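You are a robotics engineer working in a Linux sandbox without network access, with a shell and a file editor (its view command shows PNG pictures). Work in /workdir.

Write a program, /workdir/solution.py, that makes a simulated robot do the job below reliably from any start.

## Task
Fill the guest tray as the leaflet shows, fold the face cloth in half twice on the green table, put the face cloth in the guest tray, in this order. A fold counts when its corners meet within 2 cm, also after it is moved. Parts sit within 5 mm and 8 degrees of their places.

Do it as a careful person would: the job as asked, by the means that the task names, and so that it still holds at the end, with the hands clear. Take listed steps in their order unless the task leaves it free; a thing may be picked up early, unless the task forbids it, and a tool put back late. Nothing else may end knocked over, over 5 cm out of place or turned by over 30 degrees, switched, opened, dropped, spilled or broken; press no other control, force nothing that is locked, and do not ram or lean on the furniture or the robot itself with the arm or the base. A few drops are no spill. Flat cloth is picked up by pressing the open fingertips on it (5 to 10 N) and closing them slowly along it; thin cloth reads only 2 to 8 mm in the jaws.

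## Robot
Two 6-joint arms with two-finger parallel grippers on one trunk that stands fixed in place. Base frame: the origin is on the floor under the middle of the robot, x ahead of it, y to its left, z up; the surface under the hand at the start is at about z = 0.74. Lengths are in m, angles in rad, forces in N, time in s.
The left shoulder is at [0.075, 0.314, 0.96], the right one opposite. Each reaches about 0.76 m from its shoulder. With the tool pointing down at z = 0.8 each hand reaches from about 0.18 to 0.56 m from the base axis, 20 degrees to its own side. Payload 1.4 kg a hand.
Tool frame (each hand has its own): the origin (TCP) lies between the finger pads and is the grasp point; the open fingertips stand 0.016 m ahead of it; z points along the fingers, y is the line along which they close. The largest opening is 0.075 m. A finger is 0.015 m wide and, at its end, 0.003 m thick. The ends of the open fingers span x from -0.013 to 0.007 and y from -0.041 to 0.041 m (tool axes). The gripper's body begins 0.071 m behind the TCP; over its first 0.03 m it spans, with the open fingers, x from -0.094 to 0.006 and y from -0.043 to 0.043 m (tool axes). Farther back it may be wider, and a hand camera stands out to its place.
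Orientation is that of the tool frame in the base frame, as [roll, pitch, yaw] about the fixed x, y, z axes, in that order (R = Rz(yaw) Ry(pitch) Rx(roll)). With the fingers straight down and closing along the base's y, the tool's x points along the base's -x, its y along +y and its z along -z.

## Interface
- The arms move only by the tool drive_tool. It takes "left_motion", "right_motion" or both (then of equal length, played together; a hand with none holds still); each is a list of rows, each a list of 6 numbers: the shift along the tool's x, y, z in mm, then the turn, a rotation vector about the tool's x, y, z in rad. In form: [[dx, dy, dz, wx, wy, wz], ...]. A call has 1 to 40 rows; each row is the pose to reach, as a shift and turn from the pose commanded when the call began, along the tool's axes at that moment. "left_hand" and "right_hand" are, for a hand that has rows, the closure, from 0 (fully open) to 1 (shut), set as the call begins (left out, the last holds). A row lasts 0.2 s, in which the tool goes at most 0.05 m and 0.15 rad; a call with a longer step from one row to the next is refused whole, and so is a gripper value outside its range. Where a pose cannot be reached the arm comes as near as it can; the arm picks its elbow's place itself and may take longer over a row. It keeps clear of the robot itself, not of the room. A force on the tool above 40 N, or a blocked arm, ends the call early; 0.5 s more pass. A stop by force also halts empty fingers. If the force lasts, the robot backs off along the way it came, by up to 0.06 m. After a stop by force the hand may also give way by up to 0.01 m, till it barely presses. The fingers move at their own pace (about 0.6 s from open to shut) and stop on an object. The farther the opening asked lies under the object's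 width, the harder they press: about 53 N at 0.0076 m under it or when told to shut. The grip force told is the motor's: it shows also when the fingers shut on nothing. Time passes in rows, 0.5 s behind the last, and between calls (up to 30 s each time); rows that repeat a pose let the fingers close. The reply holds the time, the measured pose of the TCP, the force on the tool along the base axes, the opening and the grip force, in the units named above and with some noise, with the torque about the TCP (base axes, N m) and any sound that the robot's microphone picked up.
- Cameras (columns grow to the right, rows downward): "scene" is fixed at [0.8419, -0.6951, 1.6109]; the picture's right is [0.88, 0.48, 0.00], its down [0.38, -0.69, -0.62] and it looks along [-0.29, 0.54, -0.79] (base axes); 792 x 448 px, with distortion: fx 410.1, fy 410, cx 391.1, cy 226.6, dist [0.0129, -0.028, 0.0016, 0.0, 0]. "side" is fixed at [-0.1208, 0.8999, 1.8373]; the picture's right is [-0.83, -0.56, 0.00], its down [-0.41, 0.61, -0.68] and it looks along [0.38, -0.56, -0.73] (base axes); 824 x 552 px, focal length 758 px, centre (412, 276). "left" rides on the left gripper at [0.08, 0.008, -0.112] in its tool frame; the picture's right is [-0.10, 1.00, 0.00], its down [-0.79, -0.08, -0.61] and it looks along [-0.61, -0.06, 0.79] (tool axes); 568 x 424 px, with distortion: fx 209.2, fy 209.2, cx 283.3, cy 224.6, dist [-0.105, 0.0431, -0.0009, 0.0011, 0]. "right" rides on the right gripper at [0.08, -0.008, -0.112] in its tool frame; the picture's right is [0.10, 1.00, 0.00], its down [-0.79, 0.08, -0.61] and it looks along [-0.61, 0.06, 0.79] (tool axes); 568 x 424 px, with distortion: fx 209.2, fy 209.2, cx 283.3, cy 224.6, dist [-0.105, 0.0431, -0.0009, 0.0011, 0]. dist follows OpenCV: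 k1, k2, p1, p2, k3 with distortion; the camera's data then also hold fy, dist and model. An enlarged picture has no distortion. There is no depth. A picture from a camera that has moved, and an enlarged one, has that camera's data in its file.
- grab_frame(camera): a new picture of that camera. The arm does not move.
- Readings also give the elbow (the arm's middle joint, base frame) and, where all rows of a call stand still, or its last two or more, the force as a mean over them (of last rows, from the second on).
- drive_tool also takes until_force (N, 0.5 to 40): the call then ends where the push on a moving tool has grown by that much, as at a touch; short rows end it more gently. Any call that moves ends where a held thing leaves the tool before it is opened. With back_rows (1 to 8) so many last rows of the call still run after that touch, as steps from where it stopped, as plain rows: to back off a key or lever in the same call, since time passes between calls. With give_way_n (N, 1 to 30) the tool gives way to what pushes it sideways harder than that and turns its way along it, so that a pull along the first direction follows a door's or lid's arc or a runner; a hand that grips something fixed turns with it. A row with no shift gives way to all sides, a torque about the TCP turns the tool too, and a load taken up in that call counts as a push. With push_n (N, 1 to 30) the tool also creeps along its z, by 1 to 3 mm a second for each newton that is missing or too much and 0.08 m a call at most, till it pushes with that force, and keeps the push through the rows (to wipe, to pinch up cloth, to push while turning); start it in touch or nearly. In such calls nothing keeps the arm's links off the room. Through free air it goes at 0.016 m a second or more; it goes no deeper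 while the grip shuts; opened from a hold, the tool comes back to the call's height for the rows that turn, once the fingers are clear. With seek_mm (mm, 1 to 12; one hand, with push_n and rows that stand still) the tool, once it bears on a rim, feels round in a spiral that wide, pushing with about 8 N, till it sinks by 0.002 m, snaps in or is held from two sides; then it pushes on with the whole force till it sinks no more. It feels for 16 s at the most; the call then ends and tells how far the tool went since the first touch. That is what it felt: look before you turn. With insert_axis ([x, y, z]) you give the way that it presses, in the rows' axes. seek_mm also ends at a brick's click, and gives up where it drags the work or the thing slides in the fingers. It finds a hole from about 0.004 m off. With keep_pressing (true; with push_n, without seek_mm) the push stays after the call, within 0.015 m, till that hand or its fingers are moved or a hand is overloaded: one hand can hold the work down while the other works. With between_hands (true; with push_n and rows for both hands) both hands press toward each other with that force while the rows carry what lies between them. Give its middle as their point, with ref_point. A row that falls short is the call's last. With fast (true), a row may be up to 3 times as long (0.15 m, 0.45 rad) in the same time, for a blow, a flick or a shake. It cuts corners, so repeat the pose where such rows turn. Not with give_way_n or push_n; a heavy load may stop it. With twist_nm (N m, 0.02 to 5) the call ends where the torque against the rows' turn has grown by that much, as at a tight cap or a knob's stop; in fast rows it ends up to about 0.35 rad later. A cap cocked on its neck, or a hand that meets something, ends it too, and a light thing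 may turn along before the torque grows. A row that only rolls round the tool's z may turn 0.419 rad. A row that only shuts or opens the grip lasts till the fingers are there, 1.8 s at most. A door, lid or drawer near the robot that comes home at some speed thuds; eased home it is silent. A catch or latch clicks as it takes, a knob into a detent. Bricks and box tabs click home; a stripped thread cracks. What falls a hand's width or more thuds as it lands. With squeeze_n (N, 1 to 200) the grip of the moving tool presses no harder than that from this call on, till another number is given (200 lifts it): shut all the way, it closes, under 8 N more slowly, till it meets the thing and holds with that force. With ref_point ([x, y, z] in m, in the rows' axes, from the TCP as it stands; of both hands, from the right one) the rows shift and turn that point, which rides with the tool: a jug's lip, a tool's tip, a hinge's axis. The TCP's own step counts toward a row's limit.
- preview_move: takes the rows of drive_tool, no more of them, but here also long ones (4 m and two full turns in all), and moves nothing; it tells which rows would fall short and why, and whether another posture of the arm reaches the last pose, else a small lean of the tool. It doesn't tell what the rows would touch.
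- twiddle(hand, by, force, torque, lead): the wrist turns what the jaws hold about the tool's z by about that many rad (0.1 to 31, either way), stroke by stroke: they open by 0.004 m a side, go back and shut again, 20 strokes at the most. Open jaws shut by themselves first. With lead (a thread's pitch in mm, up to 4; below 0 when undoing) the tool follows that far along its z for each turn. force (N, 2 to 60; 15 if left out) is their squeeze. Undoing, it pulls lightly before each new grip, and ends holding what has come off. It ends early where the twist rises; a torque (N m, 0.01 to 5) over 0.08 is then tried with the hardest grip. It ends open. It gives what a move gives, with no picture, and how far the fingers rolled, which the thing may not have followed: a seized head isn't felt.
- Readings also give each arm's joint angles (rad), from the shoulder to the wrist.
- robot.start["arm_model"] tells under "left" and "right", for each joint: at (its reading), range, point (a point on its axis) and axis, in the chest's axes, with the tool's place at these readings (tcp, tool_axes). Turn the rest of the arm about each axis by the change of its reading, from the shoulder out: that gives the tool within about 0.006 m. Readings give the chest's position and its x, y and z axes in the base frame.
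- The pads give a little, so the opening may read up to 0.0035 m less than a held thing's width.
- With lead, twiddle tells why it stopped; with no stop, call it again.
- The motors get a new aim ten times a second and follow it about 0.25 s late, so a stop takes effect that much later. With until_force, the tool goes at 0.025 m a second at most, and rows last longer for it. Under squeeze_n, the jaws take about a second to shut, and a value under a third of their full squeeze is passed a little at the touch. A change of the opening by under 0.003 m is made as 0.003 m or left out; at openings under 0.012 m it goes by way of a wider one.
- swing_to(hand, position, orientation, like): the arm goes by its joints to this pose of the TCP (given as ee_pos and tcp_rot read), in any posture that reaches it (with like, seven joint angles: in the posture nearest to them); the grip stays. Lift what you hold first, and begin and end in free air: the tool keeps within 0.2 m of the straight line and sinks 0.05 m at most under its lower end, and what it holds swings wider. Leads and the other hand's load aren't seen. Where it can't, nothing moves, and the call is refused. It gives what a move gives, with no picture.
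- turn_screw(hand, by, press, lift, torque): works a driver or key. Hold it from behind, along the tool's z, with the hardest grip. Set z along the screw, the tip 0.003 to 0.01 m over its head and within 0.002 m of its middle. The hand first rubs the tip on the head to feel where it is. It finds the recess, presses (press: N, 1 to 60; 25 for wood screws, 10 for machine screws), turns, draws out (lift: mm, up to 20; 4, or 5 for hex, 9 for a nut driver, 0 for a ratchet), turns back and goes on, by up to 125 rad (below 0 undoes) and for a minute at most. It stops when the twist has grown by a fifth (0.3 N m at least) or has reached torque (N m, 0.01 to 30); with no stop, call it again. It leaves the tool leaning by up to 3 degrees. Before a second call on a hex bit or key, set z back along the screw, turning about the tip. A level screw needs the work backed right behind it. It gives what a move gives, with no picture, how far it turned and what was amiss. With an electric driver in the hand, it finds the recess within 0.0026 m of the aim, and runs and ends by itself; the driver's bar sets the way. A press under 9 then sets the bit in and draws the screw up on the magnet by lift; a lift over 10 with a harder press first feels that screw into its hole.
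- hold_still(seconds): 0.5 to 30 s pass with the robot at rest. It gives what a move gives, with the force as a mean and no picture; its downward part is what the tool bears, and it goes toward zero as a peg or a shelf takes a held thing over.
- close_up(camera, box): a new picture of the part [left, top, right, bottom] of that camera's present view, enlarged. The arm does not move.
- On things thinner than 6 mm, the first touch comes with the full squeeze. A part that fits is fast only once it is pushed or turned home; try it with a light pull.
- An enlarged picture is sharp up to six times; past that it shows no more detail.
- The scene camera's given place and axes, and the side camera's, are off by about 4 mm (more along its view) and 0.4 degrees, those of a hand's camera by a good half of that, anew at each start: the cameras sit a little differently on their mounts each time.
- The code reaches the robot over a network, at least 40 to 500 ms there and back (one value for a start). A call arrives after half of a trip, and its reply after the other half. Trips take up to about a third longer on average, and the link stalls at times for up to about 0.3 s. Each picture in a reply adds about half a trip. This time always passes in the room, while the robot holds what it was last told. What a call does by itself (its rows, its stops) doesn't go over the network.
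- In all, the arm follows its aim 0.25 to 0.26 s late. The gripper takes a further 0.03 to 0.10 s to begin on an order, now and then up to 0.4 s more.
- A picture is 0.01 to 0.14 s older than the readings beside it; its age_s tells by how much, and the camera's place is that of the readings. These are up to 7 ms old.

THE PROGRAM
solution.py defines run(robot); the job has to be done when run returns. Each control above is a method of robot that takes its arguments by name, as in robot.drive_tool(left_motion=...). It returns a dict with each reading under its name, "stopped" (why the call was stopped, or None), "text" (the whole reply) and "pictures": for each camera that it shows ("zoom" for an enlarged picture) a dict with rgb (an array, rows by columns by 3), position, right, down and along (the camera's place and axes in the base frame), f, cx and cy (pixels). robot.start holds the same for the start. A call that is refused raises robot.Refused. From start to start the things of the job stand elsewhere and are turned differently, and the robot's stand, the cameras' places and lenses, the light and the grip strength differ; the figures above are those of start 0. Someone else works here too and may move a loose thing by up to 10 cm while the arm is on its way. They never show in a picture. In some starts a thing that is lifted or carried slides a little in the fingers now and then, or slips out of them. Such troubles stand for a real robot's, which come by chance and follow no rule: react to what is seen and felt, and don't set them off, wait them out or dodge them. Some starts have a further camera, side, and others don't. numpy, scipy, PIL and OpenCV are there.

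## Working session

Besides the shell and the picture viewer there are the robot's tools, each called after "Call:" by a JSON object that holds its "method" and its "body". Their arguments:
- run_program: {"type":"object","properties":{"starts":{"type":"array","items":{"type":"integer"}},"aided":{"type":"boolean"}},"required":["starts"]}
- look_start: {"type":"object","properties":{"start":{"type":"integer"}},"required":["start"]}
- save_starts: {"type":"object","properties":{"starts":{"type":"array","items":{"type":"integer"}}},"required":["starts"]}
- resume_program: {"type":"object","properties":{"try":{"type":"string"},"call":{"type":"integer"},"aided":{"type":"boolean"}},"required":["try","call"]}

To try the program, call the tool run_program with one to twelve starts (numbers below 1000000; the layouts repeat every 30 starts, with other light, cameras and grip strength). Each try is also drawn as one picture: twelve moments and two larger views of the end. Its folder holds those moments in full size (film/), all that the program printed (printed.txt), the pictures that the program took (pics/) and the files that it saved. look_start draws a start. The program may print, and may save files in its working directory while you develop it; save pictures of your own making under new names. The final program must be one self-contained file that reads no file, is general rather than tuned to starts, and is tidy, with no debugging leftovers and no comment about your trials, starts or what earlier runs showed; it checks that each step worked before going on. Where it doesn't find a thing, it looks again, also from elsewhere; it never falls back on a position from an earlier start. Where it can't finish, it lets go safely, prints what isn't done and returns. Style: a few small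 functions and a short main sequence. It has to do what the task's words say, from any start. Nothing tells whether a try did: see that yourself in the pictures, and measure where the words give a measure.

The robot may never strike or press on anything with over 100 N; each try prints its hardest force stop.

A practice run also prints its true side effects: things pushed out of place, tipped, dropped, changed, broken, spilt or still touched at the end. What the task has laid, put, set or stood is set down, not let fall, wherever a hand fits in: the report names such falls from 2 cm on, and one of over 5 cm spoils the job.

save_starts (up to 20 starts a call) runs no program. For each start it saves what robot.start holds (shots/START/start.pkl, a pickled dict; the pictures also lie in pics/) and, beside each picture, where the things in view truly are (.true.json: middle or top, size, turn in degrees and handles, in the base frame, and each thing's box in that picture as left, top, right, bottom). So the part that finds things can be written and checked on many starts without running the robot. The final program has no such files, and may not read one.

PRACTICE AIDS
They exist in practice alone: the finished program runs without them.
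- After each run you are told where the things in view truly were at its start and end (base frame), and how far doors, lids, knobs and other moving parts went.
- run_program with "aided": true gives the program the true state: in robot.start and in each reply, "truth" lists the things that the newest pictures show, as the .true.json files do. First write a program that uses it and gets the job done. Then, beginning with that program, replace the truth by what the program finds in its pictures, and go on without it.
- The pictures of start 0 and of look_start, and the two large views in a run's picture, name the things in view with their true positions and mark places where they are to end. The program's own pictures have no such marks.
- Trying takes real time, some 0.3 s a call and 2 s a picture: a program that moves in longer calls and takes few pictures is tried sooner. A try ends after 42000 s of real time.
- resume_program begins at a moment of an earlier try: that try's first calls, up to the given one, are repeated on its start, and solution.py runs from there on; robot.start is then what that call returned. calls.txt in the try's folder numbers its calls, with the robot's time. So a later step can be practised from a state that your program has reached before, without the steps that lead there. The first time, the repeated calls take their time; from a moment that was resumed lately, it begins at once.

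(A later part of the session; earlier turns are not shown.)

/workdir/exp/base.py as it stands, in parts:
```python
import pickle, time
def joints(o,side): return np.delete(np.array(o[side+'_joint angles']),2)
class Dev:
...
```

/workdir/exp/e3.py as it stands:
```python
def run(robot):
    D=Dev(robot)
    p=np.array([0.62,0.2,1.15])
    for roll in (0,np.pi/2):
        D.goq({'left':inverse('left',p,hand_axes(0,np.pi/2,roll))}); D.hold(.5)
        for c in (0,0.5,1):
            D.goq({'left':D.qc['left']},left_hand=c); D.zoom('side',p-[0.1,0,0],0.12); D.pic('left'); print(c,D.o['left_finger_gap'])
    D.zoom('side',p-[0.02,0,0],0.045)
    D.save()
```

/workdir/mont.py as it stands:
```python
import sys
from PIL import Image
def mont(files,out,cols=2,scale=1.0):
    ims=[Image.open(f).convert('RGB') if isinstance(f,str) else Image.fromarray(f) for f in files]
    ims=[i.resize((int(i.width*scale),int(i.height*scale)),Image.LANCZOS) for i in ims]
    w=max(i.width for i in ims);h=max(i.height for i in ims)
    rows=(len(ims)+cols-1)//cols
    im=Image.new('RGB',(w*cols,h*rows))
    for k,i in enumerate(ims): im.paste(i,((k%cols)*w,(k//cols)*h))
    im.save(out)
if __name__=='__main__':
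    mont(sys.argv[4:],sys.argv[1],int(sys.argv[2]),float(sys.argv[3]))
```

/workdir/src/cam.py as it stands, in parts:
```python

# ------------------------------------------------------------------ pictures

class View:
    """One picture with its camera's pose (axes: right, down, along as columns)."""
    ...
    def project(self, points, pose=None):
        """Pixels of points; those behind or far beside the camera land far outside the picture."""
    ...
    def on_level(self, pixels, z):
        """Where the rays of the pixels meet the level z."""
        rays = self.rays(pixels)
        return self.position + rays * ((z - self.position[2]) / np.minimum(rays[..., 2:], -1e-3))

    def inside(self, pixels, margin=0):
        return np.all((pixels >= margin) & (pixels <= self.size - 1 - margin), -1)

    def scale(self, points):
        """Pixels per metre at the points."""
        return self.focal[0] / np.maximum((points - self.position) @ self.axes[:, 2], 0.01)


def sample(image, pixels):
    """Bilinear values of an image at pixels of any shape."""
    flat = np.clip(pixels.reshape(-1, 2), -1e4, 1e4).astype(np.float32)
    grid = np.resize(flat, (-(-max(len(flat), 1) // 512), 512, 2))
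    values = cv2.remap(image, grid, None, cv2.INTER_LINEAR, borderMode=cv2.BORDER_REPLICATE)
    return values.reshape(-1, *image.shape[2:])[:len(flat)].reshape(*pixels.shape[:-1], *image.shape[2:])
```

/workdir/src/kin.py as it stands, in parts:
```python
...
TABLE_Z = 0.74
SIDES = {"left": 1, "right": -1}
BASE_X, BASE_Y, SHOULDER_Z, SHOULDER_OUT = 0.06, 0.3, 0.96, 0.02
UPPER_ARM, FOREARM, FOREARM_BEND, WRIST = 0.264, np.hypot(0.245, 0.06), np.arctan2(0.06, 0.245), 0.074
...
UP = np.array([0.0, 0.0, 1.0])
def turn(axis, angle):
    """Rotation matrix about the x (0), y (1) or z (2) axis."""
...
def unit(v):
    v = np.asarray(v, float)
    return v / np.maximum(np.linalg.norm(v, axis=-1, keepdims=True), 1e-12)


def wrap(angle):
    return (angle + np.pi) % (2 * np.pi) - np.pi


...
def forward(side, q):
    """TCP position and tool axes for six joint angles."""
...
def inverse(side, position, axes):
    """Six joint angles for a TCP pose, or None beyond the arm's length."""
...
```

View /workdir/v/a.png

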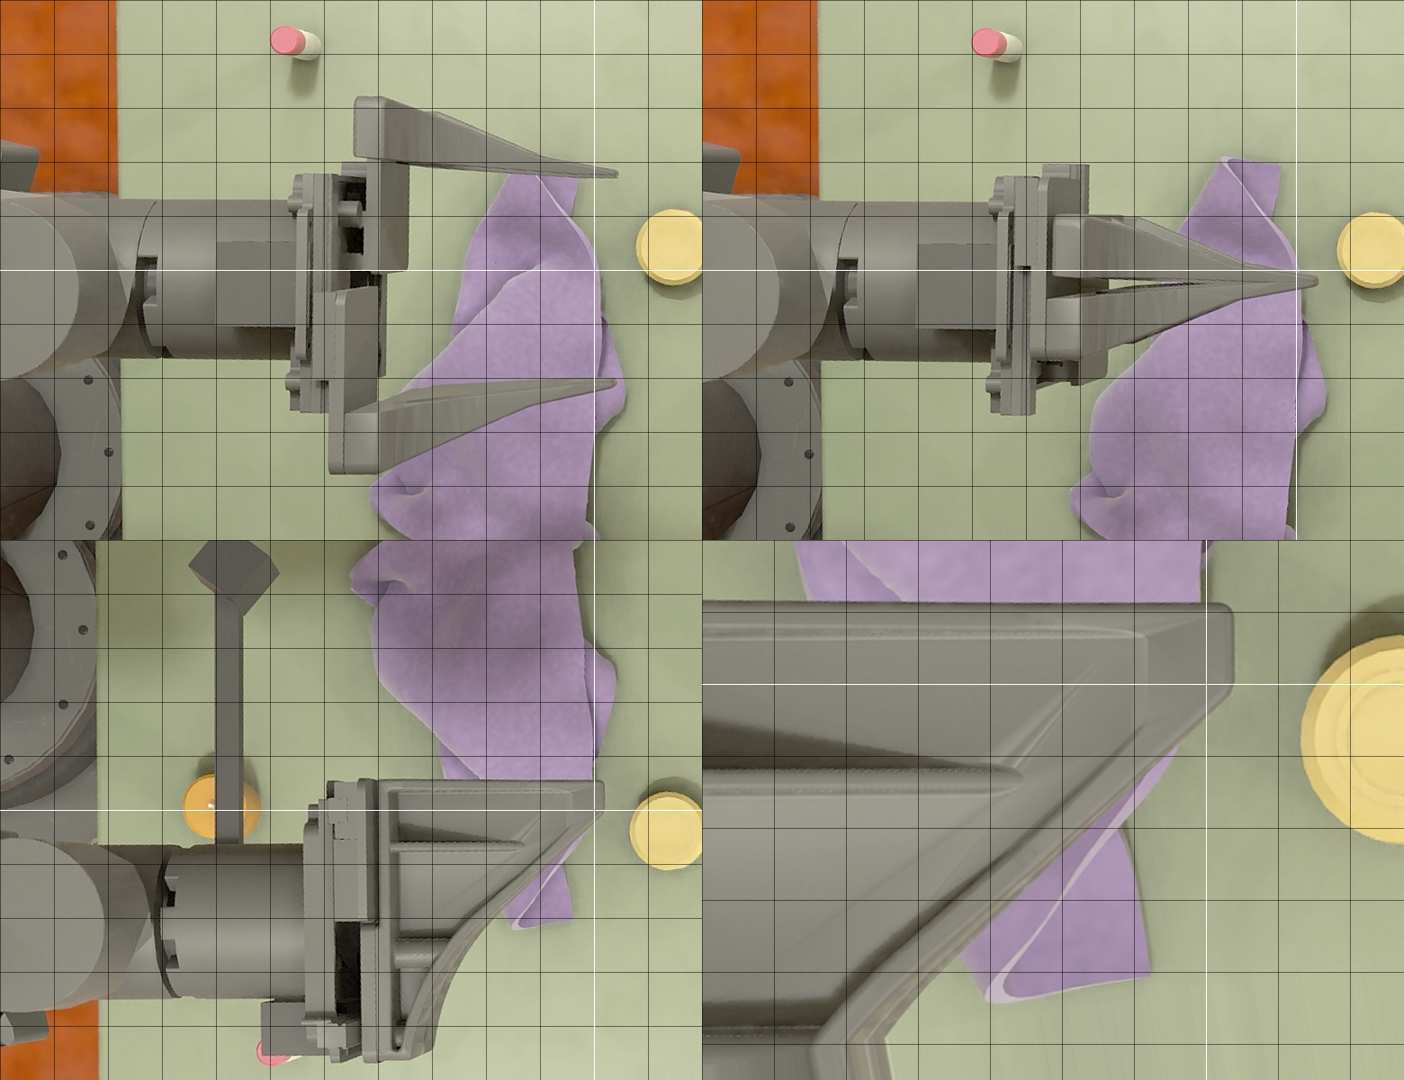

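```bash
cd /workdir
cat > src/rig.py <<'E'


# ----------------------------------------------------------------- the robot

OPENING = 0.075
TIP = 0.016
BACKLASH = np.array([2.5, 0.5, 0.3, 0.5, 2.0, 1.2]) / 1000


class Trouble(Exception):
    """A step did not work."""


class Unknown:
    """Numbers that are fitted to pictures, with a Gaussian prior."""

    def __init__(self, value, spread):
        self.value = np.array(value, float)
        self.prior = self.value.copy()
        self.spread = np.broadcast_to(spread, self.value.shape)


def spin(vector):
    return cv2.Rodrigues(np.array(vector, float))[0]


def ring(radius, count=48):
    angles = np.arange(count) * 2 * np.pi / count
    return radius * np.c_[np.cos(angles), np.sin(angles)]


def block(low, high, step=0.015):
    """Points that fill a box."""
    spans = [np.linspace(a, b, int(np.ceil(abs(b - a) / step)) + 1) for a, b in zip(low, high)]
    return np.stack(np.meshgrid(*spans, indexing="ij"), -1).reshape(-1, len(spans))


def rod(a, b, radius):
    """Points on a cylinder from a to b."""
    across = np.linalg.svd(np.subtract(b, a)[None])[2][1:]
    return (np.linspace(a, b, 5)[:, None] + ring(radius, 8) @ across).reshape(-1, 3)


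def plate(*sections):
    """Points on a finger from its sections (z, least x, inner y, outer y)."""
    cuts = np.concatenate([np.linspace(a, b, 4) for a, b in zip(sections, sections[1:])])
    return np.concatenate([block((x, inner, z), (0.006, outer, z)) for z, x, inner, outer in cuts])


FINGER = [plate((TIP, -0.005, 0, 0.003), (-0.012, -0.031, 0.001, 0.007)),
          plate((-0.012, -0.031, 0.001, 0.007), (-0.037, -0.054, 0.002, 0.016)),
          plate((-0.037, -0.054, 0.002, 0.016), (-0.053, -0.096, 0.004, 0.022), (-0.085, -0.096, 0.005, 0.029))]
HAND = [block((-0.096, -0.046, -0.102), (0.006, 0.046, -0.066), 0.025),
        rod((-0.044, 0, -0.1), (-0.044, 0, -0.17), 0.032),
        block((-0.02, -0.014, -0.13), (0.08, 0.014, -0.118), 0.03),
        block((-0.012, -0.018, -0.012), (0.012, 0.018, 0.012)) @ turn(1, 0.66) + [0.0875, 0, -0.123]]


def hand_solids(position, axes, gap):
    """The fingers, the gripper's body and, last, its camera, as convex clouds of points."""
    fingers = [(piece + [0, gap / 2, 0]) * [1, s, 1] for piece in FINGER for s in (1, -1)]
    return [points @ axes.T + position for points in fingers + HAND]


class Arm:
    """An arm's readings, its command, and the calibration that gives its true pose."""

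    def __init__(self, side, start):
        self.side = side
        self.base = np.array([BASE_X, SIDES[side] * BASE_Y, SHOULDER_Z])
        self.limits = np.delete(start["arm_model"][side]["range"], 2, 0) + [0.03, -0.03]
        self.limits[2, 0] = FOREARM_BEND + 0.12
        self.offsets = Unknown([0, 0.012, 0, 0, 0, 0], [0.015, 0.015, 0.015, 0.07, 0.03, 0.05])
        self.stand = Unknown([0, 0, 0, 0, -0.015], [0.015, 0.005, 0.005, 0.01, 0.01])
        self.mount = Unknown(np.zeros(6), [0.003] * 3 + [0.004] * 3)
        self.way, self.trim = np.ones(6), np.zeros(6)
        self.read(start)
        self.goal, self.sent = self.q.copy(), None

    def read(self, reply):
        self.reading = np.delete(reply[self.side + "_joint angles"], 2)
        self.q = self.reading - BACKLASH * self.way
        self.gap = reply[self.side + "_finger_gap"]

    def bend(self, q):
        """How far the joints truly are from their readings."""
        pitch = q[1] + q[2] + q[3]
        return self.offsets.value + [0, 0, 0, 0.012 * np.sin(pitch), 0.0075 * (q[4] - np.pi / 2) * np.cos(pitch), 0]

    def pose(self, q=None):
        """True TCP position and tool axes."""
        q = self.q if q is None else q
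        position, axes = forward(self.side, q + self.bend(q))
        tilt = spin([*self.stand.value[3:], 0])
        return tilt @ (position - self.base) + self.base + self.stand.value[:3], tilt @ axes

    def aim(self):
        return self.pose(self.goal)

    def solve(self, position, axes, margin=0.0):
        """Joint readings that put the tool truly at the pose, or None."""
        tilt = spin([*self.stand.value[3:], 0])
        q = inverse(self.side, (position - self.base - self.stand.value[:3]) @ tilt + self.base, tilt.T @ axes)
        if q is not None:
            q = q - self.bend(q - self.bend(q))
            if np.all(q > self.limits[:, 0] + margin) and np.all(q < self.limits[:, 1] - margin):
                return q
        return None

    def bearing(self, point):
        return np.arctan2(point[1] - self.base[1], point[0] - self.base[0])

    def distance(self, point):
        return np.hypot(point[1] - self.base[1], point[0] - self.base[0])

    def solids(self, q=None, gap=None):
        """The links and the hand as convex clouds of points."""
        q = self.q if q is None else q
        out = turn(2, -SIDES[self.side] * q[0])[:, 0]
        pitches = np.cumsum(q[1:4]) - [0, FOREARM_BEND, 0]
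        links = np.outer(np.sin(pitches), out) + np.outer(np.cos(pitches), UP)
        shoulder = self.base + SHOULDER_OUT * out
        elbow, wrist, knuckle = shoulder + np.cumsum(links * [[UPPER_ARM], [FOREARM], [WRIST]], 0)
        over, ahead = (np.sin(a) * UP - np.cos(a) * out for a in pitches[1:])
        return [rod(shoulder - 0.05 * links[0], elbow + 0.05 * links[0], 0.05),
                rod(elbow + 0.03 * over - 0.04 * links[1], wrist + 0.035 * links[1], 0.055),
                rod(knuckle - 0.04 * ahead, knuckle + 0.1 * ahead, 0.043),
                *hand_solids(*self.pose(q), self.gap if gap is None else gap)]

    def lead(self):
        """What the command must be ahead of the goal for the joints to overcome their friction."""
        reach = self.distance(forward(self.side, self.goal)[0])
        up = np.array([5.5, 7 + 32 * reach, 15, 14.5, 13.5, 13]) / 1000
        down = np.array([5.5, max(75 * reach - 4.5, 12), 21, 15.5, 14, 13]) / 1000
        return np.where(self.way > 0, up, -down) + self.way * BACKLASH + self.trim

    def command(self, goal):
        """Take the next goal; the joint command that brings the arm there."""
        step = goal - self.goal
        back = step * self.way < -0.0005
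        self.way[back] *= -1
        self.trim[back] = 0
        self.goal = goal.copy()
        return goal + self.lead()

    def correct(self, tolerance):
        """Trim the command of the joints that rest off their goal."""
        miss = self.goal - self.q
        short, past = miss * self.way > tolerance, miss * self.way < -1.5 * tolerance
        self.trim[short] += np.clip(miss[short], -0.015, 0.015)
        self.way[past] *= -1
        self.trim[past] = -0.004 * self.way[past]
        return np.any(short | past)


class Rig:
    """Moves the arms along joint paths, and takes pictures."""

    def __init__(self, robot):
        self.robot = robot
        self.arms = self.left, self.right = [Arm(side, robot.start) for side in SIDES]
        self.scene_error = Unknown(np.zeros(6), [0.004, 0.004, 0.008] + [0.007] * 3)
        self.tints = {}
        self.lenses = {camera: View(robot.start["pictures"][camera]) for camera in ("scene", *SIDES)}
        for arm in self.arms:
            position, axes = forward(arm.side, np.delete(robot.start["arm_model"][arm.side]["at"], 2))
            lens = self.lenses[arm.side]
            arm.eye = (lens.position - position) @ axes, axes.T @ lens.axes
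            self.take_over(arm)

    def read(self, reply):
        for arm in self.arms:
            arm.read(reply)
        return reply

    def take_over(self, arm):
        """Command the pose where the arm is, so that the commanded pose is known."""
        arm.sent = forward(arm.side, arm.reading)
        try:
            self.read(self.robot.swing_to(hand=arm.side, position=arm.sent[0].tolist(),
                                          orientation=Rotation.from_matrix(arm.sent[1]).as_euler("xyz").tolist(),
                                          like=np.insert(arm.reading, 2, 0).tolist()))
        except self.robot.Refused as why:
            log("take_over refused", why)
        arm.goal, arm.trim = arm.q.copy(), np.zeros(6)

    def play(self, paths, gaps=None, squeeze=None):
        """Run equally long joint paths, and set the finger gaps as they begin."""
        poses = {arm: [arm.sent] + [forward(arm.side, arm.command(q)) for q in path] for arm, path in paths.items()}
        poses = spaced(poses, 0.048, 0.145)
        for first in range(0, len(next(iter(poses.values()))), 40):
            call = {arm.side + "_hand": float(np.clip(1 - gap / OPENING, 0, 1)) for arm, gap in (gaps or {}).items()}
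            call.update({"squeeze_n": squeeze} if squeeze else {})
            for arm in paths:
                origin, axes = arm.sent
                batch = poses[arm][first:first + 40]
                call[arm.side + "_motion"] = [
                    np.r_[(p - origin) @ axes * 1000, Rotation.from_matrix(axes.T @ r).as_rotvec()].tolist()
                    for p, r in batch]
                arm.sent = batch[-1]
            reply = self.read(self.robot.drive_tool(**call))
            if reply["stopped"] or "short" in reply["text"]:
                log("STOPPED", reply["stopped"], [t for t in reply["text"].split("\n") if "short" in t])
                for arm in paths:
                    self.take_over(arm)
                raise Trouble("the move was cut short")

    def follow(self, waypoints, speed=0.15, **grip):
        """Move tools in straight lines through equally many true poses."""
        poses = spaced({arm: [arm.aim(), *way] for arm, way in waypoints.items()}, speed / 5, min(speed, 0.11))
        paths = {arm: [arm.solve(*pose) for pose in way] for arm, way in poses.items()}
        if any(q is None for path in paths.values() for q in path):
            raise Trouble("a pose is out of reach")
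        self.play(paths, **grip)

    def swing(self, goals, **grip):
        """Move arms evenly by their joints."""
        count = 1 + int(max(np.abs(q - arm.goal).max() for arm, q in goals.items()) / 0.1)
        self.play({arm: np.linspace(arm.goal, q, count + 1)[1:] for arm, q in goals.items()}, **grip)

    def grip(self, gaps, squeeze=None, rows=3):
        self.play({arm: [arm.goal] * rows for arm in gaps}, gaps, squeeze)

    def rest(self, seconds=0.5):
        self.read(self.robot.hold_still(seconds=seconds))

    def settle(self, *arms, within=0.001, rounds=4):
        """Work off what friction has left between the tools and their goals."""
        for _ in range(rounds):
            off = [arm for arm in arms if np.linalg.norm(arm.pose()[0] - arm.aim()[0]) > within]
            off = [arm for arm in off if arm.correct(within * np.array([1.5, 1.5, 1.8, 2.5, 3.5, 6]))]
            if off:
                self.play({arm: [arm.goal] * 2 for arm in off})

    def look(self, arm=None, around=None):
        """A picture from a hand's camera or the scene camera, enlarged to show the given points."""
        camera = arm.side if arm else "scene"
        lens = self.lenses[camera]
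        box = None
        if around is not None:
            pixels = lens.project(around, eye_pose(arm, arm.q) if arm else None)
            middle, half = (pixels.max(0) + pixels.min(0)) / 2, np.ptp(pixels, axis=0) / 2
            half = lens.size * max(*(half / lens.size), 1 / 12)
            if half[0] < 0.45 * lens.size[0]:
                middle = np.clip(middle, half, lens.size - half)
                box = np.r_[middle - half, middle + half].round().astype(int).tolist()
        if box:
            picture = self.robot.close_up(camera=camera, box=box)["pictures"]["zoom"]
        else:
            picture = self.robot.grab_frame(camera=camera)["pictures"][camera]
        return Shot(picture, self, arm)


def spaced(poses, step, angle):
    """Poses after the first, with more in between, so that no tool goes farther than step or turns more than angle."""
    result = {arm: [] for arm in poses}
    for i in range(len(next(iter(poses.values()))) - 1):
        legs = {arm: (way[i + 1][0] - way[i][0], Rotation.from_matrix(way[i + 1][1] @ way[i][1].T).as_rotvec())
                for arm, way in poses.items()}
        count = 1 + int(max(max(np.linalg.norm(d) / step, np.linalg.norm(w) / angle) for d, w in legs.values()))
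        for arm, (d, w) in legs.items():
            position, axes = poses[arm][i]
            result[arm] += [(position + d * t, spin(w * t) @ axes) for t in np.arange(1, count + 1) / count]
    return result


def nudged(position, axes, error):
    return position + axes @ error[:3], axes @ spin(error[3:])


def eye_pose(arm, q):
    position, axes = arm.pose(q)
    return nudged(position + axes @ arm.eye[0], axes @ arm.eye[1], arm.mount.value)


TRUNK = [block((-0.1, -0.46, 0.84), (0.125, 0.46, 0.895), 0.08), rod((0, 0, 0.89), (0, 0, 1.7), 0.04)]


class Shot(View):
    """A picture whose camera pose follows the calibration, with what the robot hides marked."""

    def __init__(self, picture, rig, arm):
        super().__init__(picture)
        self.arm, self.q = arm, arm.q.copy() if arm else None
        self.given = self.position, self.axes
        self.error = Unknown(np.zeros(6), [0.0007] * 3 + [0.0025] * 3) if arm else rig.scene_error
        self.unknowns = [self.error] + ([arm.offsets, arm.stand, arm.mount] if arm else [])
        self.position, self.axes = self.pose()
        self.smooth = cv2.GaussianBlur(self.rgb.astype(np.float32), (0, 0), 0.8)
        self.hidden = np.zeros(self.rgb.shape[:2], np.uint8)
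        for solid in TRUNK + [s for other in rig.arms for s in (other.solids()[3:-2] if other is arm else other.solids())]:
            self.hide(solid)
        self.tint = rig.tints[arm] = table_tint(self, rig.tints.get(arm))
        keep(self)

    def pose(self):
        return nudged(*(eye_pose(self.arm, self.q) if self.arm else self.given), self.error.value)

    def hide(self, solid, margin=0.001):
        solid = solid[(solid - self.position) @ self.axes[:, 2] > 0.02]
        if len(solid) > 2:
            hull = cv2.convexHull(np.clip(self.project(solid), -2e4, 2e4).astype(np.int32))
            cv2.fillConvexPoly(self.hidden, hull, 255)
            cv2.polylines(self.hidden, [hull], True, 255, int(3 + 2 * margin * self.scale(solid).mean()))

    def open(self, pixels):
        """Which pixels lie in the picture and are not hidden."""
        return self.inside(pixels, 2) & (sample(self.hidden, pixels) == 0)

    def colours(self, pixels=None):
        """Colours relative to the table's."""
        return chroma(self.smooth if pixels is None else sample(self.smooth, pixels)) - self.tint
E
cat > src/fit.py <<'E'


# ------------------------------------------------------- colours and outlines

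def chroma(rgb):
    """Log ratios of red and of blue to green, and log brightness."""
    logs = np.log(np.asarray(rgb, np.float32) + 6)
    return np.stack([logs[..., 0] - logs[..., 1], logs[..., 2] - logs[..., 1], logs[..., 1]], -1)


def table_tint(shot, known):
    """The table's colour in a picture: the commonest one ahead of the robot, or the one nearest to the known."""
    pixels = block((0, 0), shot.size - 1, 6)
    ground = shot.on_level(pixels, TABLE_Z)
    ahead = shot.open(pixels) & (np.abs(ground[:, 0] - 0.58) < 0.3) & (np.abs(ground[:, 1]) < 0.45)
    colours = chroma(sample(shot.smooth, pixels[ahead]))
    colours = colours[(colours[:, 2] > 4.0) & (colours[:, 2] < 5.5)]
    if known is None:
        counts, a, b = np.histogram2d(colours[:, 0], colours[:, 1], 80, [[-0.7, 0.2], [-0.8, 0.3]])
        greenness = ramp(-a[:-1, None] - b[None, :-1], 0.1, 0.3)
        i, j = np.unravel_index((ndimage.gaussian_filter(counts, 2) * greenness).argmax(), counts.shape)
        known = np.array([a[i], b[j], 5.0], np.float32)
    near = colours[(np.abs(colours[:, 0] - known[0]) < 0.05) & (np.abs(colours[:, 1] - known[1]) < 0.1)]
    return np.median(near, 0) if len(near) > 100 else known


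def ramp(x, zero, one):
    return np.clip((x - zero) / (one - zero), 0, 1)


def is_table(c):
    return ramp(c[..., 0] + 0.3 * np.maximum(c[..., 1], -0.1), 0.13, 0.07) * ramp(np.abs(c[..., 1]), 0.32, 0.22)


def is_wood(c):
    return ramp(c[..., 0], 0.14, 0.24) * ramp(c[..., 0], 0.75, 0.6) * ramp(c[..., 1], 0.05, -0.05)


def is_cloth(c):
    return ramp(c[..., 0], 0.04, 0.12) * ramp(c[..., 0], 0.7, 0.55) * ramp(c[..., 1], 0.28, 0.4)


def oblong(x, y):
    return np.array([[x, y], [-x, y], [-x, -y], [x, -y]]) / 2


def at_level(xy, z):
    xy = np.asarray(xy, float)[..., :2]
    return np.concatenate([xy, np.broadcast_to(z, xy.shape[:-1])[..., None]], -1)


def along_loop(loop, step):
    """Evenly spaced points on a closed line, and its tangents there."""
    legs = np.roll(loop, -1, 0) - loop
    ends = np.cumsum(np.linalg.norm(legs, axis=1))
    at = np.arange(step / 2, ends[-1], step)
    i = np.searchsorted(ends, at)
    return loop[i] + legs[i] - unit(legs[i]) * (ends[i] - at)[:, None], unit(legs[i])


def silhouette(corners, eye, step):
    """Points and anticlockwise tangents of a convex body's outline as seen from the eye."""
    sight = unit(unit(corners - eye).mean(0))
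    across = np.linalg.svd(sight[None])[2][1]
    flat = (corners - eye) @ np.array([across, np.cross(across, sight), sight]).T
    hull = cv2.convexHull((1000 * flat[:, :2] / np.maximum(flat[:, 2:], 1e-3)).astype(np.float32), returnPoints=False)
    return along_loop(corners[hull[:, 0]], step)


def find_edges(shot, points, tangents, reach, score):
    """Search across an outline for edges whose inner and outer colours score; indices, pixels and normals."""
    pixels = shot.project(points)
    normals = unit(shot.project(points + 1e-4 * tangents) - pixels)[:, ::-1] * [-1, 1]
    gap = 5
    offsets = np.arange(-int(2 * reach) - gap, int(2 * reach) + gap + 1) / 2
    lines = pixels[:, None] + offsets[:, None] * normals[:, None]
    rgb, colours, free = sample(shot.smooth, lines), shot.colours(lines), shot.open(lines)
    slope = np.linalg.norm(rgb[:, gap + 1:1 - gap] - rgb[:, gap - 1:-1 - gap], axis=-1)
    peak = (slope >= ndimage.maximum_filter1d(slope, 3, axis=1)) & free[:, :-2 * gap] & free[:, 2 * gap:]
    peak[:, [0, -1]] = False
    merit = peak * score(colours[:, :-2 * gap], colours[:, 2 * gap:]) * slope / (slope + 6)
    merit /= 1 + 0.5 * (offsets[gap:-gap] / reach) ** 2
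    rows = np.flatnonzero(merit.max(1) > 0.2)
    best = merit.argmax(1)[rows]
    a, b, c = (slope[rows, best + k] for k in (-1, 0, 1))
    shift = offsets[best + gap] + 0.25 * (c - a) / np.maximum(2 * b - a - c, 1e-6)
    return rows, pixels[rows] + shift[:, None] * normals[rows], normals[rows]


class Match:
    """The edges of a body found in a shot; called, it gives how many pixels each is off the model."""

    def __init__(self, shot, body, reach):
        self.shot, self.body, self.unknowns = shot, body, shot.unknowns + [body.place]
        origin, axes = body.pose()
        found, self.expected = [], 0
        for points, tangents, score in body.outlines((shot.position - origin) @ axes):
            world = points @ axes.T + origin
            rows, pixels, normals = find_edges(shot, world, tangents @ axes.T, reach, score)
            found.append((points[rows], pixels, normals))
            self.expected += shot.open(shot.project(world)).sum()
        self.points, self.pixels, self.normals = map(np.concatenate, zip(*found))

    def __call__(self):
        origin, axes = self.body.pose()
        return np.sum((self.shot.project(self.points @ axes.T + origin, self.shot.pose()) - self.pixels) * self.normals, 1)


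def adjust(matches, free, noise):
    """One robust Gauss-Newton step of the free unknowns."""
    firsts = dict(zip(free, np.cumsum([0] + [len(u.value) for u in free])))
    slope = np.concatenate([(u.value - u.prior) / u.spread for u in free])
    curve = np.eye(len(slope))
    for match in matches:
        miss, index, columns = match(), [], []
        for u in filter(firsts.__contains__, match.unknowns):
            for i in range(len(u.value)):
                u.value[i] += 1e-6
                columns.append((match() - miss) * 1e6 * u.spread[i])
                u.value[i] -= 1e-6
                index.append(firsts[u] + i)
        if index:
            weighted = np.array(columns) / (noise ** 2 + miss ** 2) / 3
            curve[np.ix_(index, index)] += weighted @ np.array(columns).T
            slope[index] += weighted @ miss
    step = np.linalg.solve(curve, slope)
    for u in free:
        u.value -= step[firsts[u]:firsts[u] + len(u.value)] * u.spread


def refine(shots, bodies, free, reaches):
    """Fit the free unknowns to the bodies' outlines; gives the share of the visible outline that is found."""
    for reach in reaches:
        matches = [Match(shot, body, reach) for shot in shots for body in bodies]
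        for _ in range(3):
            adjust(matches, list(dict.fromkeys(free)), reach / 6)
        for shot in shots:
            shot.position, shot.axes = shot.pose()
    return sum(np.sum(np.abs(match()) < 1.5) for match in matches) / max(sum(m.expected for m in matches), 12)
E
cat > src/things.py <<'E'


# -------------------------------------------------------- table, tray, leaflet

class Slab:
    """Something that stands level, at x, y and a turn."""

    def __init__(self, place):
        self.place = Unknown(place, [0.02, 0.02, 0.1])

    def pose(self):
        return at_level(self.place.value, TABLE_Z), turn(2, self.place.value[2])

    def world(self, points):
        origin, axes = self.pose()
        return np.asarray(points) @ axes.T + origin

    def local(self, points):
        origin, axes = self.pose()
        return (points - origin) @ axes


def box_distance(points, low, high):
    out = np.maximum(np.subtract(low, points), points - high)
    return np.linalg.norm(np.maximum(out, 0), axis=-1) + np.minimum(out.max(-1), 0)


class Table(Slab):
    size = np.array([0.7, 0.9])

    def outlines(self, eye):
        return [(*along_loop(at_level(oblong(*self.size), -0.001), 0.012),
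                 lambda inner, outer: is_table(inner) * ramp(outer[..., 0], 0.15, 0.3))]

    def inset(self, points):
        """How far points lie inside the table's edge."""
        return -box_distance(self.local(at_level(points, TABLE_Z))[..., :2], -self.size / 2, self.size / 2)


class Tray(Slab):
    size, height, deck, floor, bay = np.array([0.216, 0.32]), 0.026, 0.018, 0.006, (0.0, -0.052)
    pockets = {"dish": (-0.06, 0.1, 0.029), "pot": (0.02, 0.124, 0.021),
               "candle": (0.074, 0.082, 0.0185), "balm": (0.008, 0.068, 0.009)}
    corners = np.concatenate([at_level(oblong(*size), 0.0), at_level(oblong(*size), height - 0.0004)])

    def rim(self, name):
        x, y, radius = self.pockets[name]
        return at_level(ring(radius) + [x, y], self.deck)

    def outlines(self, eye):
        def sunk(inner, outer):
            return is_wood(outer) * ramp(outer[..., 2] - inner[..., 2], 0.03, 0.2) * ramp(inner[..., 0], 0.14, 0.24)
        return [(*silhouette(self.corners, eye, 0.006), lambda inner, outer: is_wood(inner) * is_table(outer)),
                *[(*along_loop(self.rim(name), 0.003), sunk) for name in self.pockets]]

    def clearance(self, points):
        """Distance to the rim and to the deck with the pockets."""
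        p = self.local(points)
        x, y = self.size / 2
        mirrored = np.concatenate([np.abs(p[..., :2]), p[..., 2:]], -1)
        return np.minimum.reduce([box_distance(mirrored, (x - 0.008, -y, -1), (x, y, self.height)),
                                  box_distance(mirrored, (-x, y - 0.008, -1), (x, y, self.height)),
                                  box_distance(p, (-x, 0.048, -1), (x, y, self.deck))])


class Leaflet(Slab):
    sheet = np.array([[-0.096, -0.21, 0], [-0.096, 0.21, 0], [0.04, 0.21, 0.265], [0.04, -0.21, 0.265]])

    def corners(self):
        return self.world(np.r_[along_loop(self.sheet, 0.05)[0], self.sheet, [[0.096, -0.21, 0], [0.096, 0.21, 0]]])

    def clearance(self, points):
        x, y, z = np.moveaxis(self.local(points), -1, 0)
        return np.maximum.reduce([np.abs(y) - 0.21, z - 0.265, x - 0.096, 0.457 * z - 0.89 * (x + 0.096)])


def find_oblong(shot, evidence, size, z, turns):
    """The place of an oblong that has the evidence inside it and not around it."""
    step = 0.005
    grid = np.stack(np.meshgrid(np.arange(0, 1.2, step), np.arange(-0.75, 0.75, step), indexing="ij"), -1)
    pixels = shot.project(at_level(grid, z))
    votes = ((evidence(shot.colours(pixels)) - 0.4) * shot.open(pixels)).astype(np.float32)
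    span = np.arange(-int(0.6 * np.hypot(*size) / step), int(0.6 * np.hypot(*size) / step) + 1) * step
    best = []
    for angle in turns:
        local = np.stack(np.meshgrid(span, span, indexing="ij"), -1) @ turn(2, angle)[:2, :2]
        out = box_distance(local, -size / 2, size / 2)
        score = cv2.filter2D(votes, -1, (-np.sign(out) * (np.abs(out + 0.01) < 0.035)).astype(np.float32),
                             borderType=cv2.BORDER_CONSTANT)
        best.append((score.max(), *grid.reshape(-1, 2)[score.argmax()], angle))
    return max(best)[1:]


def find_table(shot):
    table = Table(find_oblong(shot, is_table, Table.size, TABLE_Z, np.radians(np.arange(-20, 21, 4))))
    if refine([shot], [table], [table.place], (12, 6, 3)) < 0.15:
        raise Trouble("the table is not found")
    return table


def find_leaflet(shots, table):
    """The place where the sheet covers the table and has table or floor around it."""
    places = block((-0.05, -0.3, -0.07), (0.3, 0.3, 0.07), 0.01) * [1, 1, 3] + table.place.value
    middle = Leaflet.sheet.mean(0)
    score = 0
    for shot in shots:
        c = shot.colours()
        ground = np.maximum(is_table(c * [1.3, 1.3, 1]), ramp(c[..., 0], 0.5, 0.7)).astype(np.float32)
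        for grow, sign in ((0.94, -1), (1.06, 1)):
            x, y, z = (middle + grow * (along_loop(Leaflet.sheet, 0.03)[0] - middle)).T
            cos, sin = np.cos(places[:, 2:]), np.sin(places[:, 2:])
            pixels = shot.project(np.stack([places[:, :1] + cos * x - sin * y, places[:, 1:2] + sin * x + cos * y,
                                            TABLE_Z + z + 0 * cos], -1))
            score = score + sign * np.sum((sample(ground, pixels) - 0.5) * shot.open(pixels), 1)
    return Leaflet(places[score.argmax()])


def find_tray(rig, shot):
    """The tray's place from a wide shot; an enlarged one tells which end has the pockets."""
    x, y, angle = find_oblong(shot, is_wood, Tray.size, TABLE_Z + 0.015, np.radians(np.arange(0, 180, 3)))
    trays = [Tray((x, y, angle + flip)) for flip in (0, np.pi)]
    close = rig.look(shot.arm, trays[0].world(1.15 * Tray.corners))
    shares = [refine([close], [tray], [tray.place], (20, 10, 5, 3)) for tray in trays]
    log("tray shares", shares)
    if max(shares) < 0.4:
        raise Trouble("the tray is not found")
    return trays[np.argmax(shares)], close
E
cat > src/devhead.py <<'E'
import pickle, time, os, traceback
DEV = dict(shots=[], t0=time.time(), calls=0, t=0, truth=None, file=None)
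def fmt(a):
    if isinstance(a, (np.ndarray, np.floating, float)): return str(np.round(np.asarray(a, float), 4).tolist())
    if isinstance(a, (list, tuple)): return '[' + ', '.join(map(fmt, a)) + ']'
    return str(a)
def log(*a):
    s = ' '.join(map(fmt, a))
    if DEV['file']: print(f"[c{DEV['calls']} t{DEV['t']:.0f} p{len(DEV['shots'])-1}]", s, file=DEV['file'], flush=True)
    elif DEV.get('say'): print(s)
def keep(shot):
    if DEV['file']: shot.truth = DEV['truth']; shot.call = DEV['calls']; DEV['shots'].append(shot)
class Spy:
    def __init__(s, robot):
        s.r = robot; s.start = robot.start; s.Refused = robot.Refused; DEV['truth'] = robot.start.get('truth'); DEV['file'] = open('log.txt', 'w')
    def __getattr__(s, name):
        def call(**k):
            DEV['calls'] += 1
            o = getattr(s.r, name)(**k)
            DEV['t'] = o.get('t', DEV['t']); DEV['truth'] = o.get('truth', DEV['truth']); DEV['last'] = o
            for line in o['text'].split('\n'):
                if not line.startswith(('left', 'right', 'chest', 't:', 'taken')) and 'times' not in line: log('  >>', line)
            return o
        return call
def true_things():
    T = {}
    for t in DEV['truth'] or []:
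        n = t['name'].split()[-1]
        if 'centre' in t and 'cheese' not in t['name']: T[{'tube': 'balm'}.get(n, n)] = t
    return T
def dump(extra=None):
    S = [dict(rgb=cv2.imencode('.png', s.rgb)[1], position=s.position, axes=s.axes, focal=s.focal, centre=s.centre, dist=s.dist, tint=s.tint,
              hidden=cv2.imencode('.png', s.hidden)[1], cam=s.arm.side if s.arm else 'scene', q=s.q, truth=s.truth, call=s.call, note=getattr(s, 'note', None),
              hands=getattr(s, 'hands', None)) for s in DEV['shots']]
    pickle.dump(dict(shots=S, extra=extra), open('shots.pkl', 'wb'))
    log('real time', round(time.time() - DEV['t0']), 'cpu', round(time.process_time()))
E
cat > dev.py <<'E'
import pickle,glob,json,sys,time
for f in open('/workdir/src/ORDER').read().split(): exec(compile(open(f'/workdir/src/{f}.py').read(),f'/workdir/src/{f}.py','exec'))
exec(open('/workdir/src/devhead.py').read())
sys.path.insert(0,'/workdir')
from mont import mont
np.set_printoptions(precision=4,suppress=True,linewidth=200)
def joints(o,side): return np.delete(np.array(o[side+'_joint angles']),2)
def truth(s):
    T={}
    for k in (s%30,s%30+30):
      for f in glob.glob(f'/workdir/shots/{k}/pics/*.true.json'):
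        for t in json.load(open(f))['things']:
            n=t['name'].split()[-1]
            if t['name']=='cheese press leaflet': continue
            if n=='tray' and 'top' in t: n='bay'
            T[{'tube':'balm'}.get(n,n)]=dict(t,c=np.array(t.get('centre',t.get('top'))))
    return T
class FakeRobot:
    class Refused(Exception): pass
    def __init__(s,k): s.start=pickle.load(open(f'/workdir/shots/{k}/start.pkl','rb'))
    def swing_to(s,**k): return s.start
    def grab_frame(s,camera): return s.start
    def close_up(s,camera,box): return dict(pictures=dict(zoom=s.start['pictures'][camera]))
def load(run):
    """shots of a run as Shot objects with frozen poses"""
    D=pickle.load(open(f'{run}/shots.pkl','rb')); out=[]
    for d in D['shots']:
        s=Shot.__new__(Shot); s.__dict__.update(d); s.rgb=cv2.imdecode(d['rgb'],1); s.hidden=cv2.imdecode(d['hidden'],0)
        s.size=np.array(s.rgb.shape[1::-1]); s.arm=None; s.given=(s.position,s.axes); s.error=Unknown(np.zeros(6),[0.0007]*3+[0.0025]*3); s.unknowns=[s.error]
        out.append(s)
    return out,D['extra']
def ready(s):
    s.smooth=cv2.GaussianBlur(s.rgb.astype(np.float32),(0,0),0.8); return s
def dots(im,shot,P,col,r=0):
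    for u in shot.project(P).reshape(-1,2):
        if shot.inside(u): cv2.circle(im,(int(round(u[0])),int(round(u[1]))),r,col,-1)
def overlay(shot,bodies,hid=True):
    im=shot.rgb.copy()
    if hid: im[cv2.morphologyEx(shot.hidden,cv2.MORPH_GRADIENT,np.ones((2,2)))>0]=(255,0,255)
    for b in bodies:
        o,R=b.pose()
        if hasattr(b,'outlines'):
            for P,_,_ in b.outlines((shot.position-o)@R): dots(im,shot,P@R.T+o,(0,255,255))
        else: dots(im,shot,b.corners(),(0,0,255),2)
    return im
E
echo kin cam rig fit things > src/ORDER
python3 - <<'E'
exec(open('dev.py').read())
ims=[]
for s in range(40):
    t0=time.time(); rig=Rig(FakeRobot(s)); T=truth(s); sh=rig.look()
    try:
        table=find_table(sh); lf=find_leaflet([sh],table); sh.hide(lf.corners()); tray,_=find_tray(rig,sh)
    except Trouble as e: print(s,e); continue
    print(s,((table.place.value-[*T['table']['c'][:2],0])*1000).round(),((tray.place.value[:2]-T['tray']['c'][:2])*1000).round(),round(np.degrees(wrap(tray.place.value[2]-np.radians(T['tray']['yaw'])))),(lf.place.value-table.place.value).round(2),(lf.place.value[:2]-T['leaflet']['c'][:2],T['leaflet']['yaw']) if 'leaflet' in T else '',round(time.time()-t0,1))
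    ims.append(overlay(sh,[table,tray,lf]))
mont([ims[i] for i in (0,3,6,9,16,28)],'v/a.png',2,0.85)
E
```

```text
0 [-1.  9. -3.] [-1.  6.] -1 [0.24 0.02 0.1 ]  1.1
1 [ 1.  3. 10.] [1. 1.] 0 [0.   0.27 0.15] (array([-0.1931,  0.3863]), -94.0) 0.8
2 the tray is not found
3 [10. 13.  2.] [ 7. 14.] 0 [-0.01  0.1   0.21]  1.0
4 [-3.  6.  4.] [-4. -0.] 0 [ 0.22 -0.08  0.15]  0.8
5 the tray is not found
6 [ 11. -13.   3.] [  9. -12.] 0 [ 0.15 -0.07 -0.1 ]  0.9
7 [-0.  2. -4.] [-0.  0.] 0 [ 0.2   0.04 -0.07]  0.8
8 [-2.  8. -1.] [-5.  8.] 0 [ 0.23 -0.19  0.18]  0.8
9 [10. 23. -2.] [ 8. 14.] 0 [ 0.22 -0.07 -0.07]  0.9
10 [10.  2. -0.] [7. 1.] 0 [ 0.22  0.09 -0.13]  0.8
11 [ 26.  14. -11.] [16. 14.] -1 [0.19 0.04 0.04] (array([0.0247, 0.0055]), -87.0) 0.8
12 [2. 9. 7.] [3. 8.] 1 [0.11 0.   0.18]  1.0
13 [ 3. -1.  4.] [ 0. -1.] 0 [-0.01 -0.19 -0.01]  0.8
14 [13.  2.  1.] [12.  1.] 0 [ 0.23 -0.02  0.01]  0.8
15 the tray is not found
16 [  4. -10.  -7.] [ 4. -7.] 1 [ 0.23  0.03 -0.13]  0.8
17 [-10.  -9.  -7.] [ -9. -12.] 0 [ 0.23  0.05 -0.07]  0.8
18 [3. 2. 3.] [2. 1.] 0 [ 0.2  -0.01  0.07] (array([ 0.0089, -0.0028]), -87.0) 0.9
19 [4. 3. 1.] [-4.  4.] 0 [ 0.21 -0.05 -0.04]  0.8
20 [-8.  8. -3.] [-10.   6.] 0 [ 0.23 -0.2   0.21]  0.8
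21 the tray is not found
22 [ 6. -1. -1.] [ 6. -1.] 0 [ 0.24 -0.03 -0.07]  0.8
23 the tray is not found
24 [-13.  -5.  -1.] [-13.  -5.] 0 [-0.01  0.18  0.15]  0.9
25 [-6.  5.  0.] [-5.  2.] 1 [ 0.09 -0.28 -0.07]  0.9
26 [12. -1. -7.] [10. -2.] 0 [ 0.21 -0.04 -0.13] (array([0.0134, 0.018 ]), -96.0) 1.0
27 [ 7.  5. -2.] [6. 4.] -1 [ 0.18 -0.05 -0.21]  0.8
28 [ 8.  6. -2.] [2. 6.] 0 [ 0.23 -0.03 -0.04]  0.8
29 [ 9. -1. -5.] [ 5. -0.] 0 [ 0.23 -0.04  0.04]  1.0
30 [ 9. 12.  3.] [ 9. -9.] 0 [ 0.23  0.02 -0.04]  0.8
31 [ 9.  3. -1.] [5. 5.] -1 [ 0.19 -0.12 -0.1 ] (array([ 0.0048, -0.0038]), -94.0) 1.0
32 [-17.   1.  -9.] [-18.   2.] 0 [0.07 0.03 0.21]  0.8
33 [ 3. -3. -7.] [1. 4.] -1 [ 0.01 -0.17  0.21]  0.8
34 [-1. 20. -6.] [ 0. 15.] 0 [ 0.2  -0.02  0.1 ]  1.0
35 [-9. -7. -5.] [-9. -7.] 0 [ 0.23  0.06 -0.01]  0.8
36 [-4.  6.  4.] [-4.  2.] 0 [ 0.16 -0.07 -0.04]  0.8
37 [ 7.  0. -2.] [10.  5.] 0 [ 0.24 -0.09  0.21]  1.0
38 [-6.  1.  9.] [-10.   0.] 1 [ 0.2   0.01 -0.13]  0.8
39 the tray is not found
```

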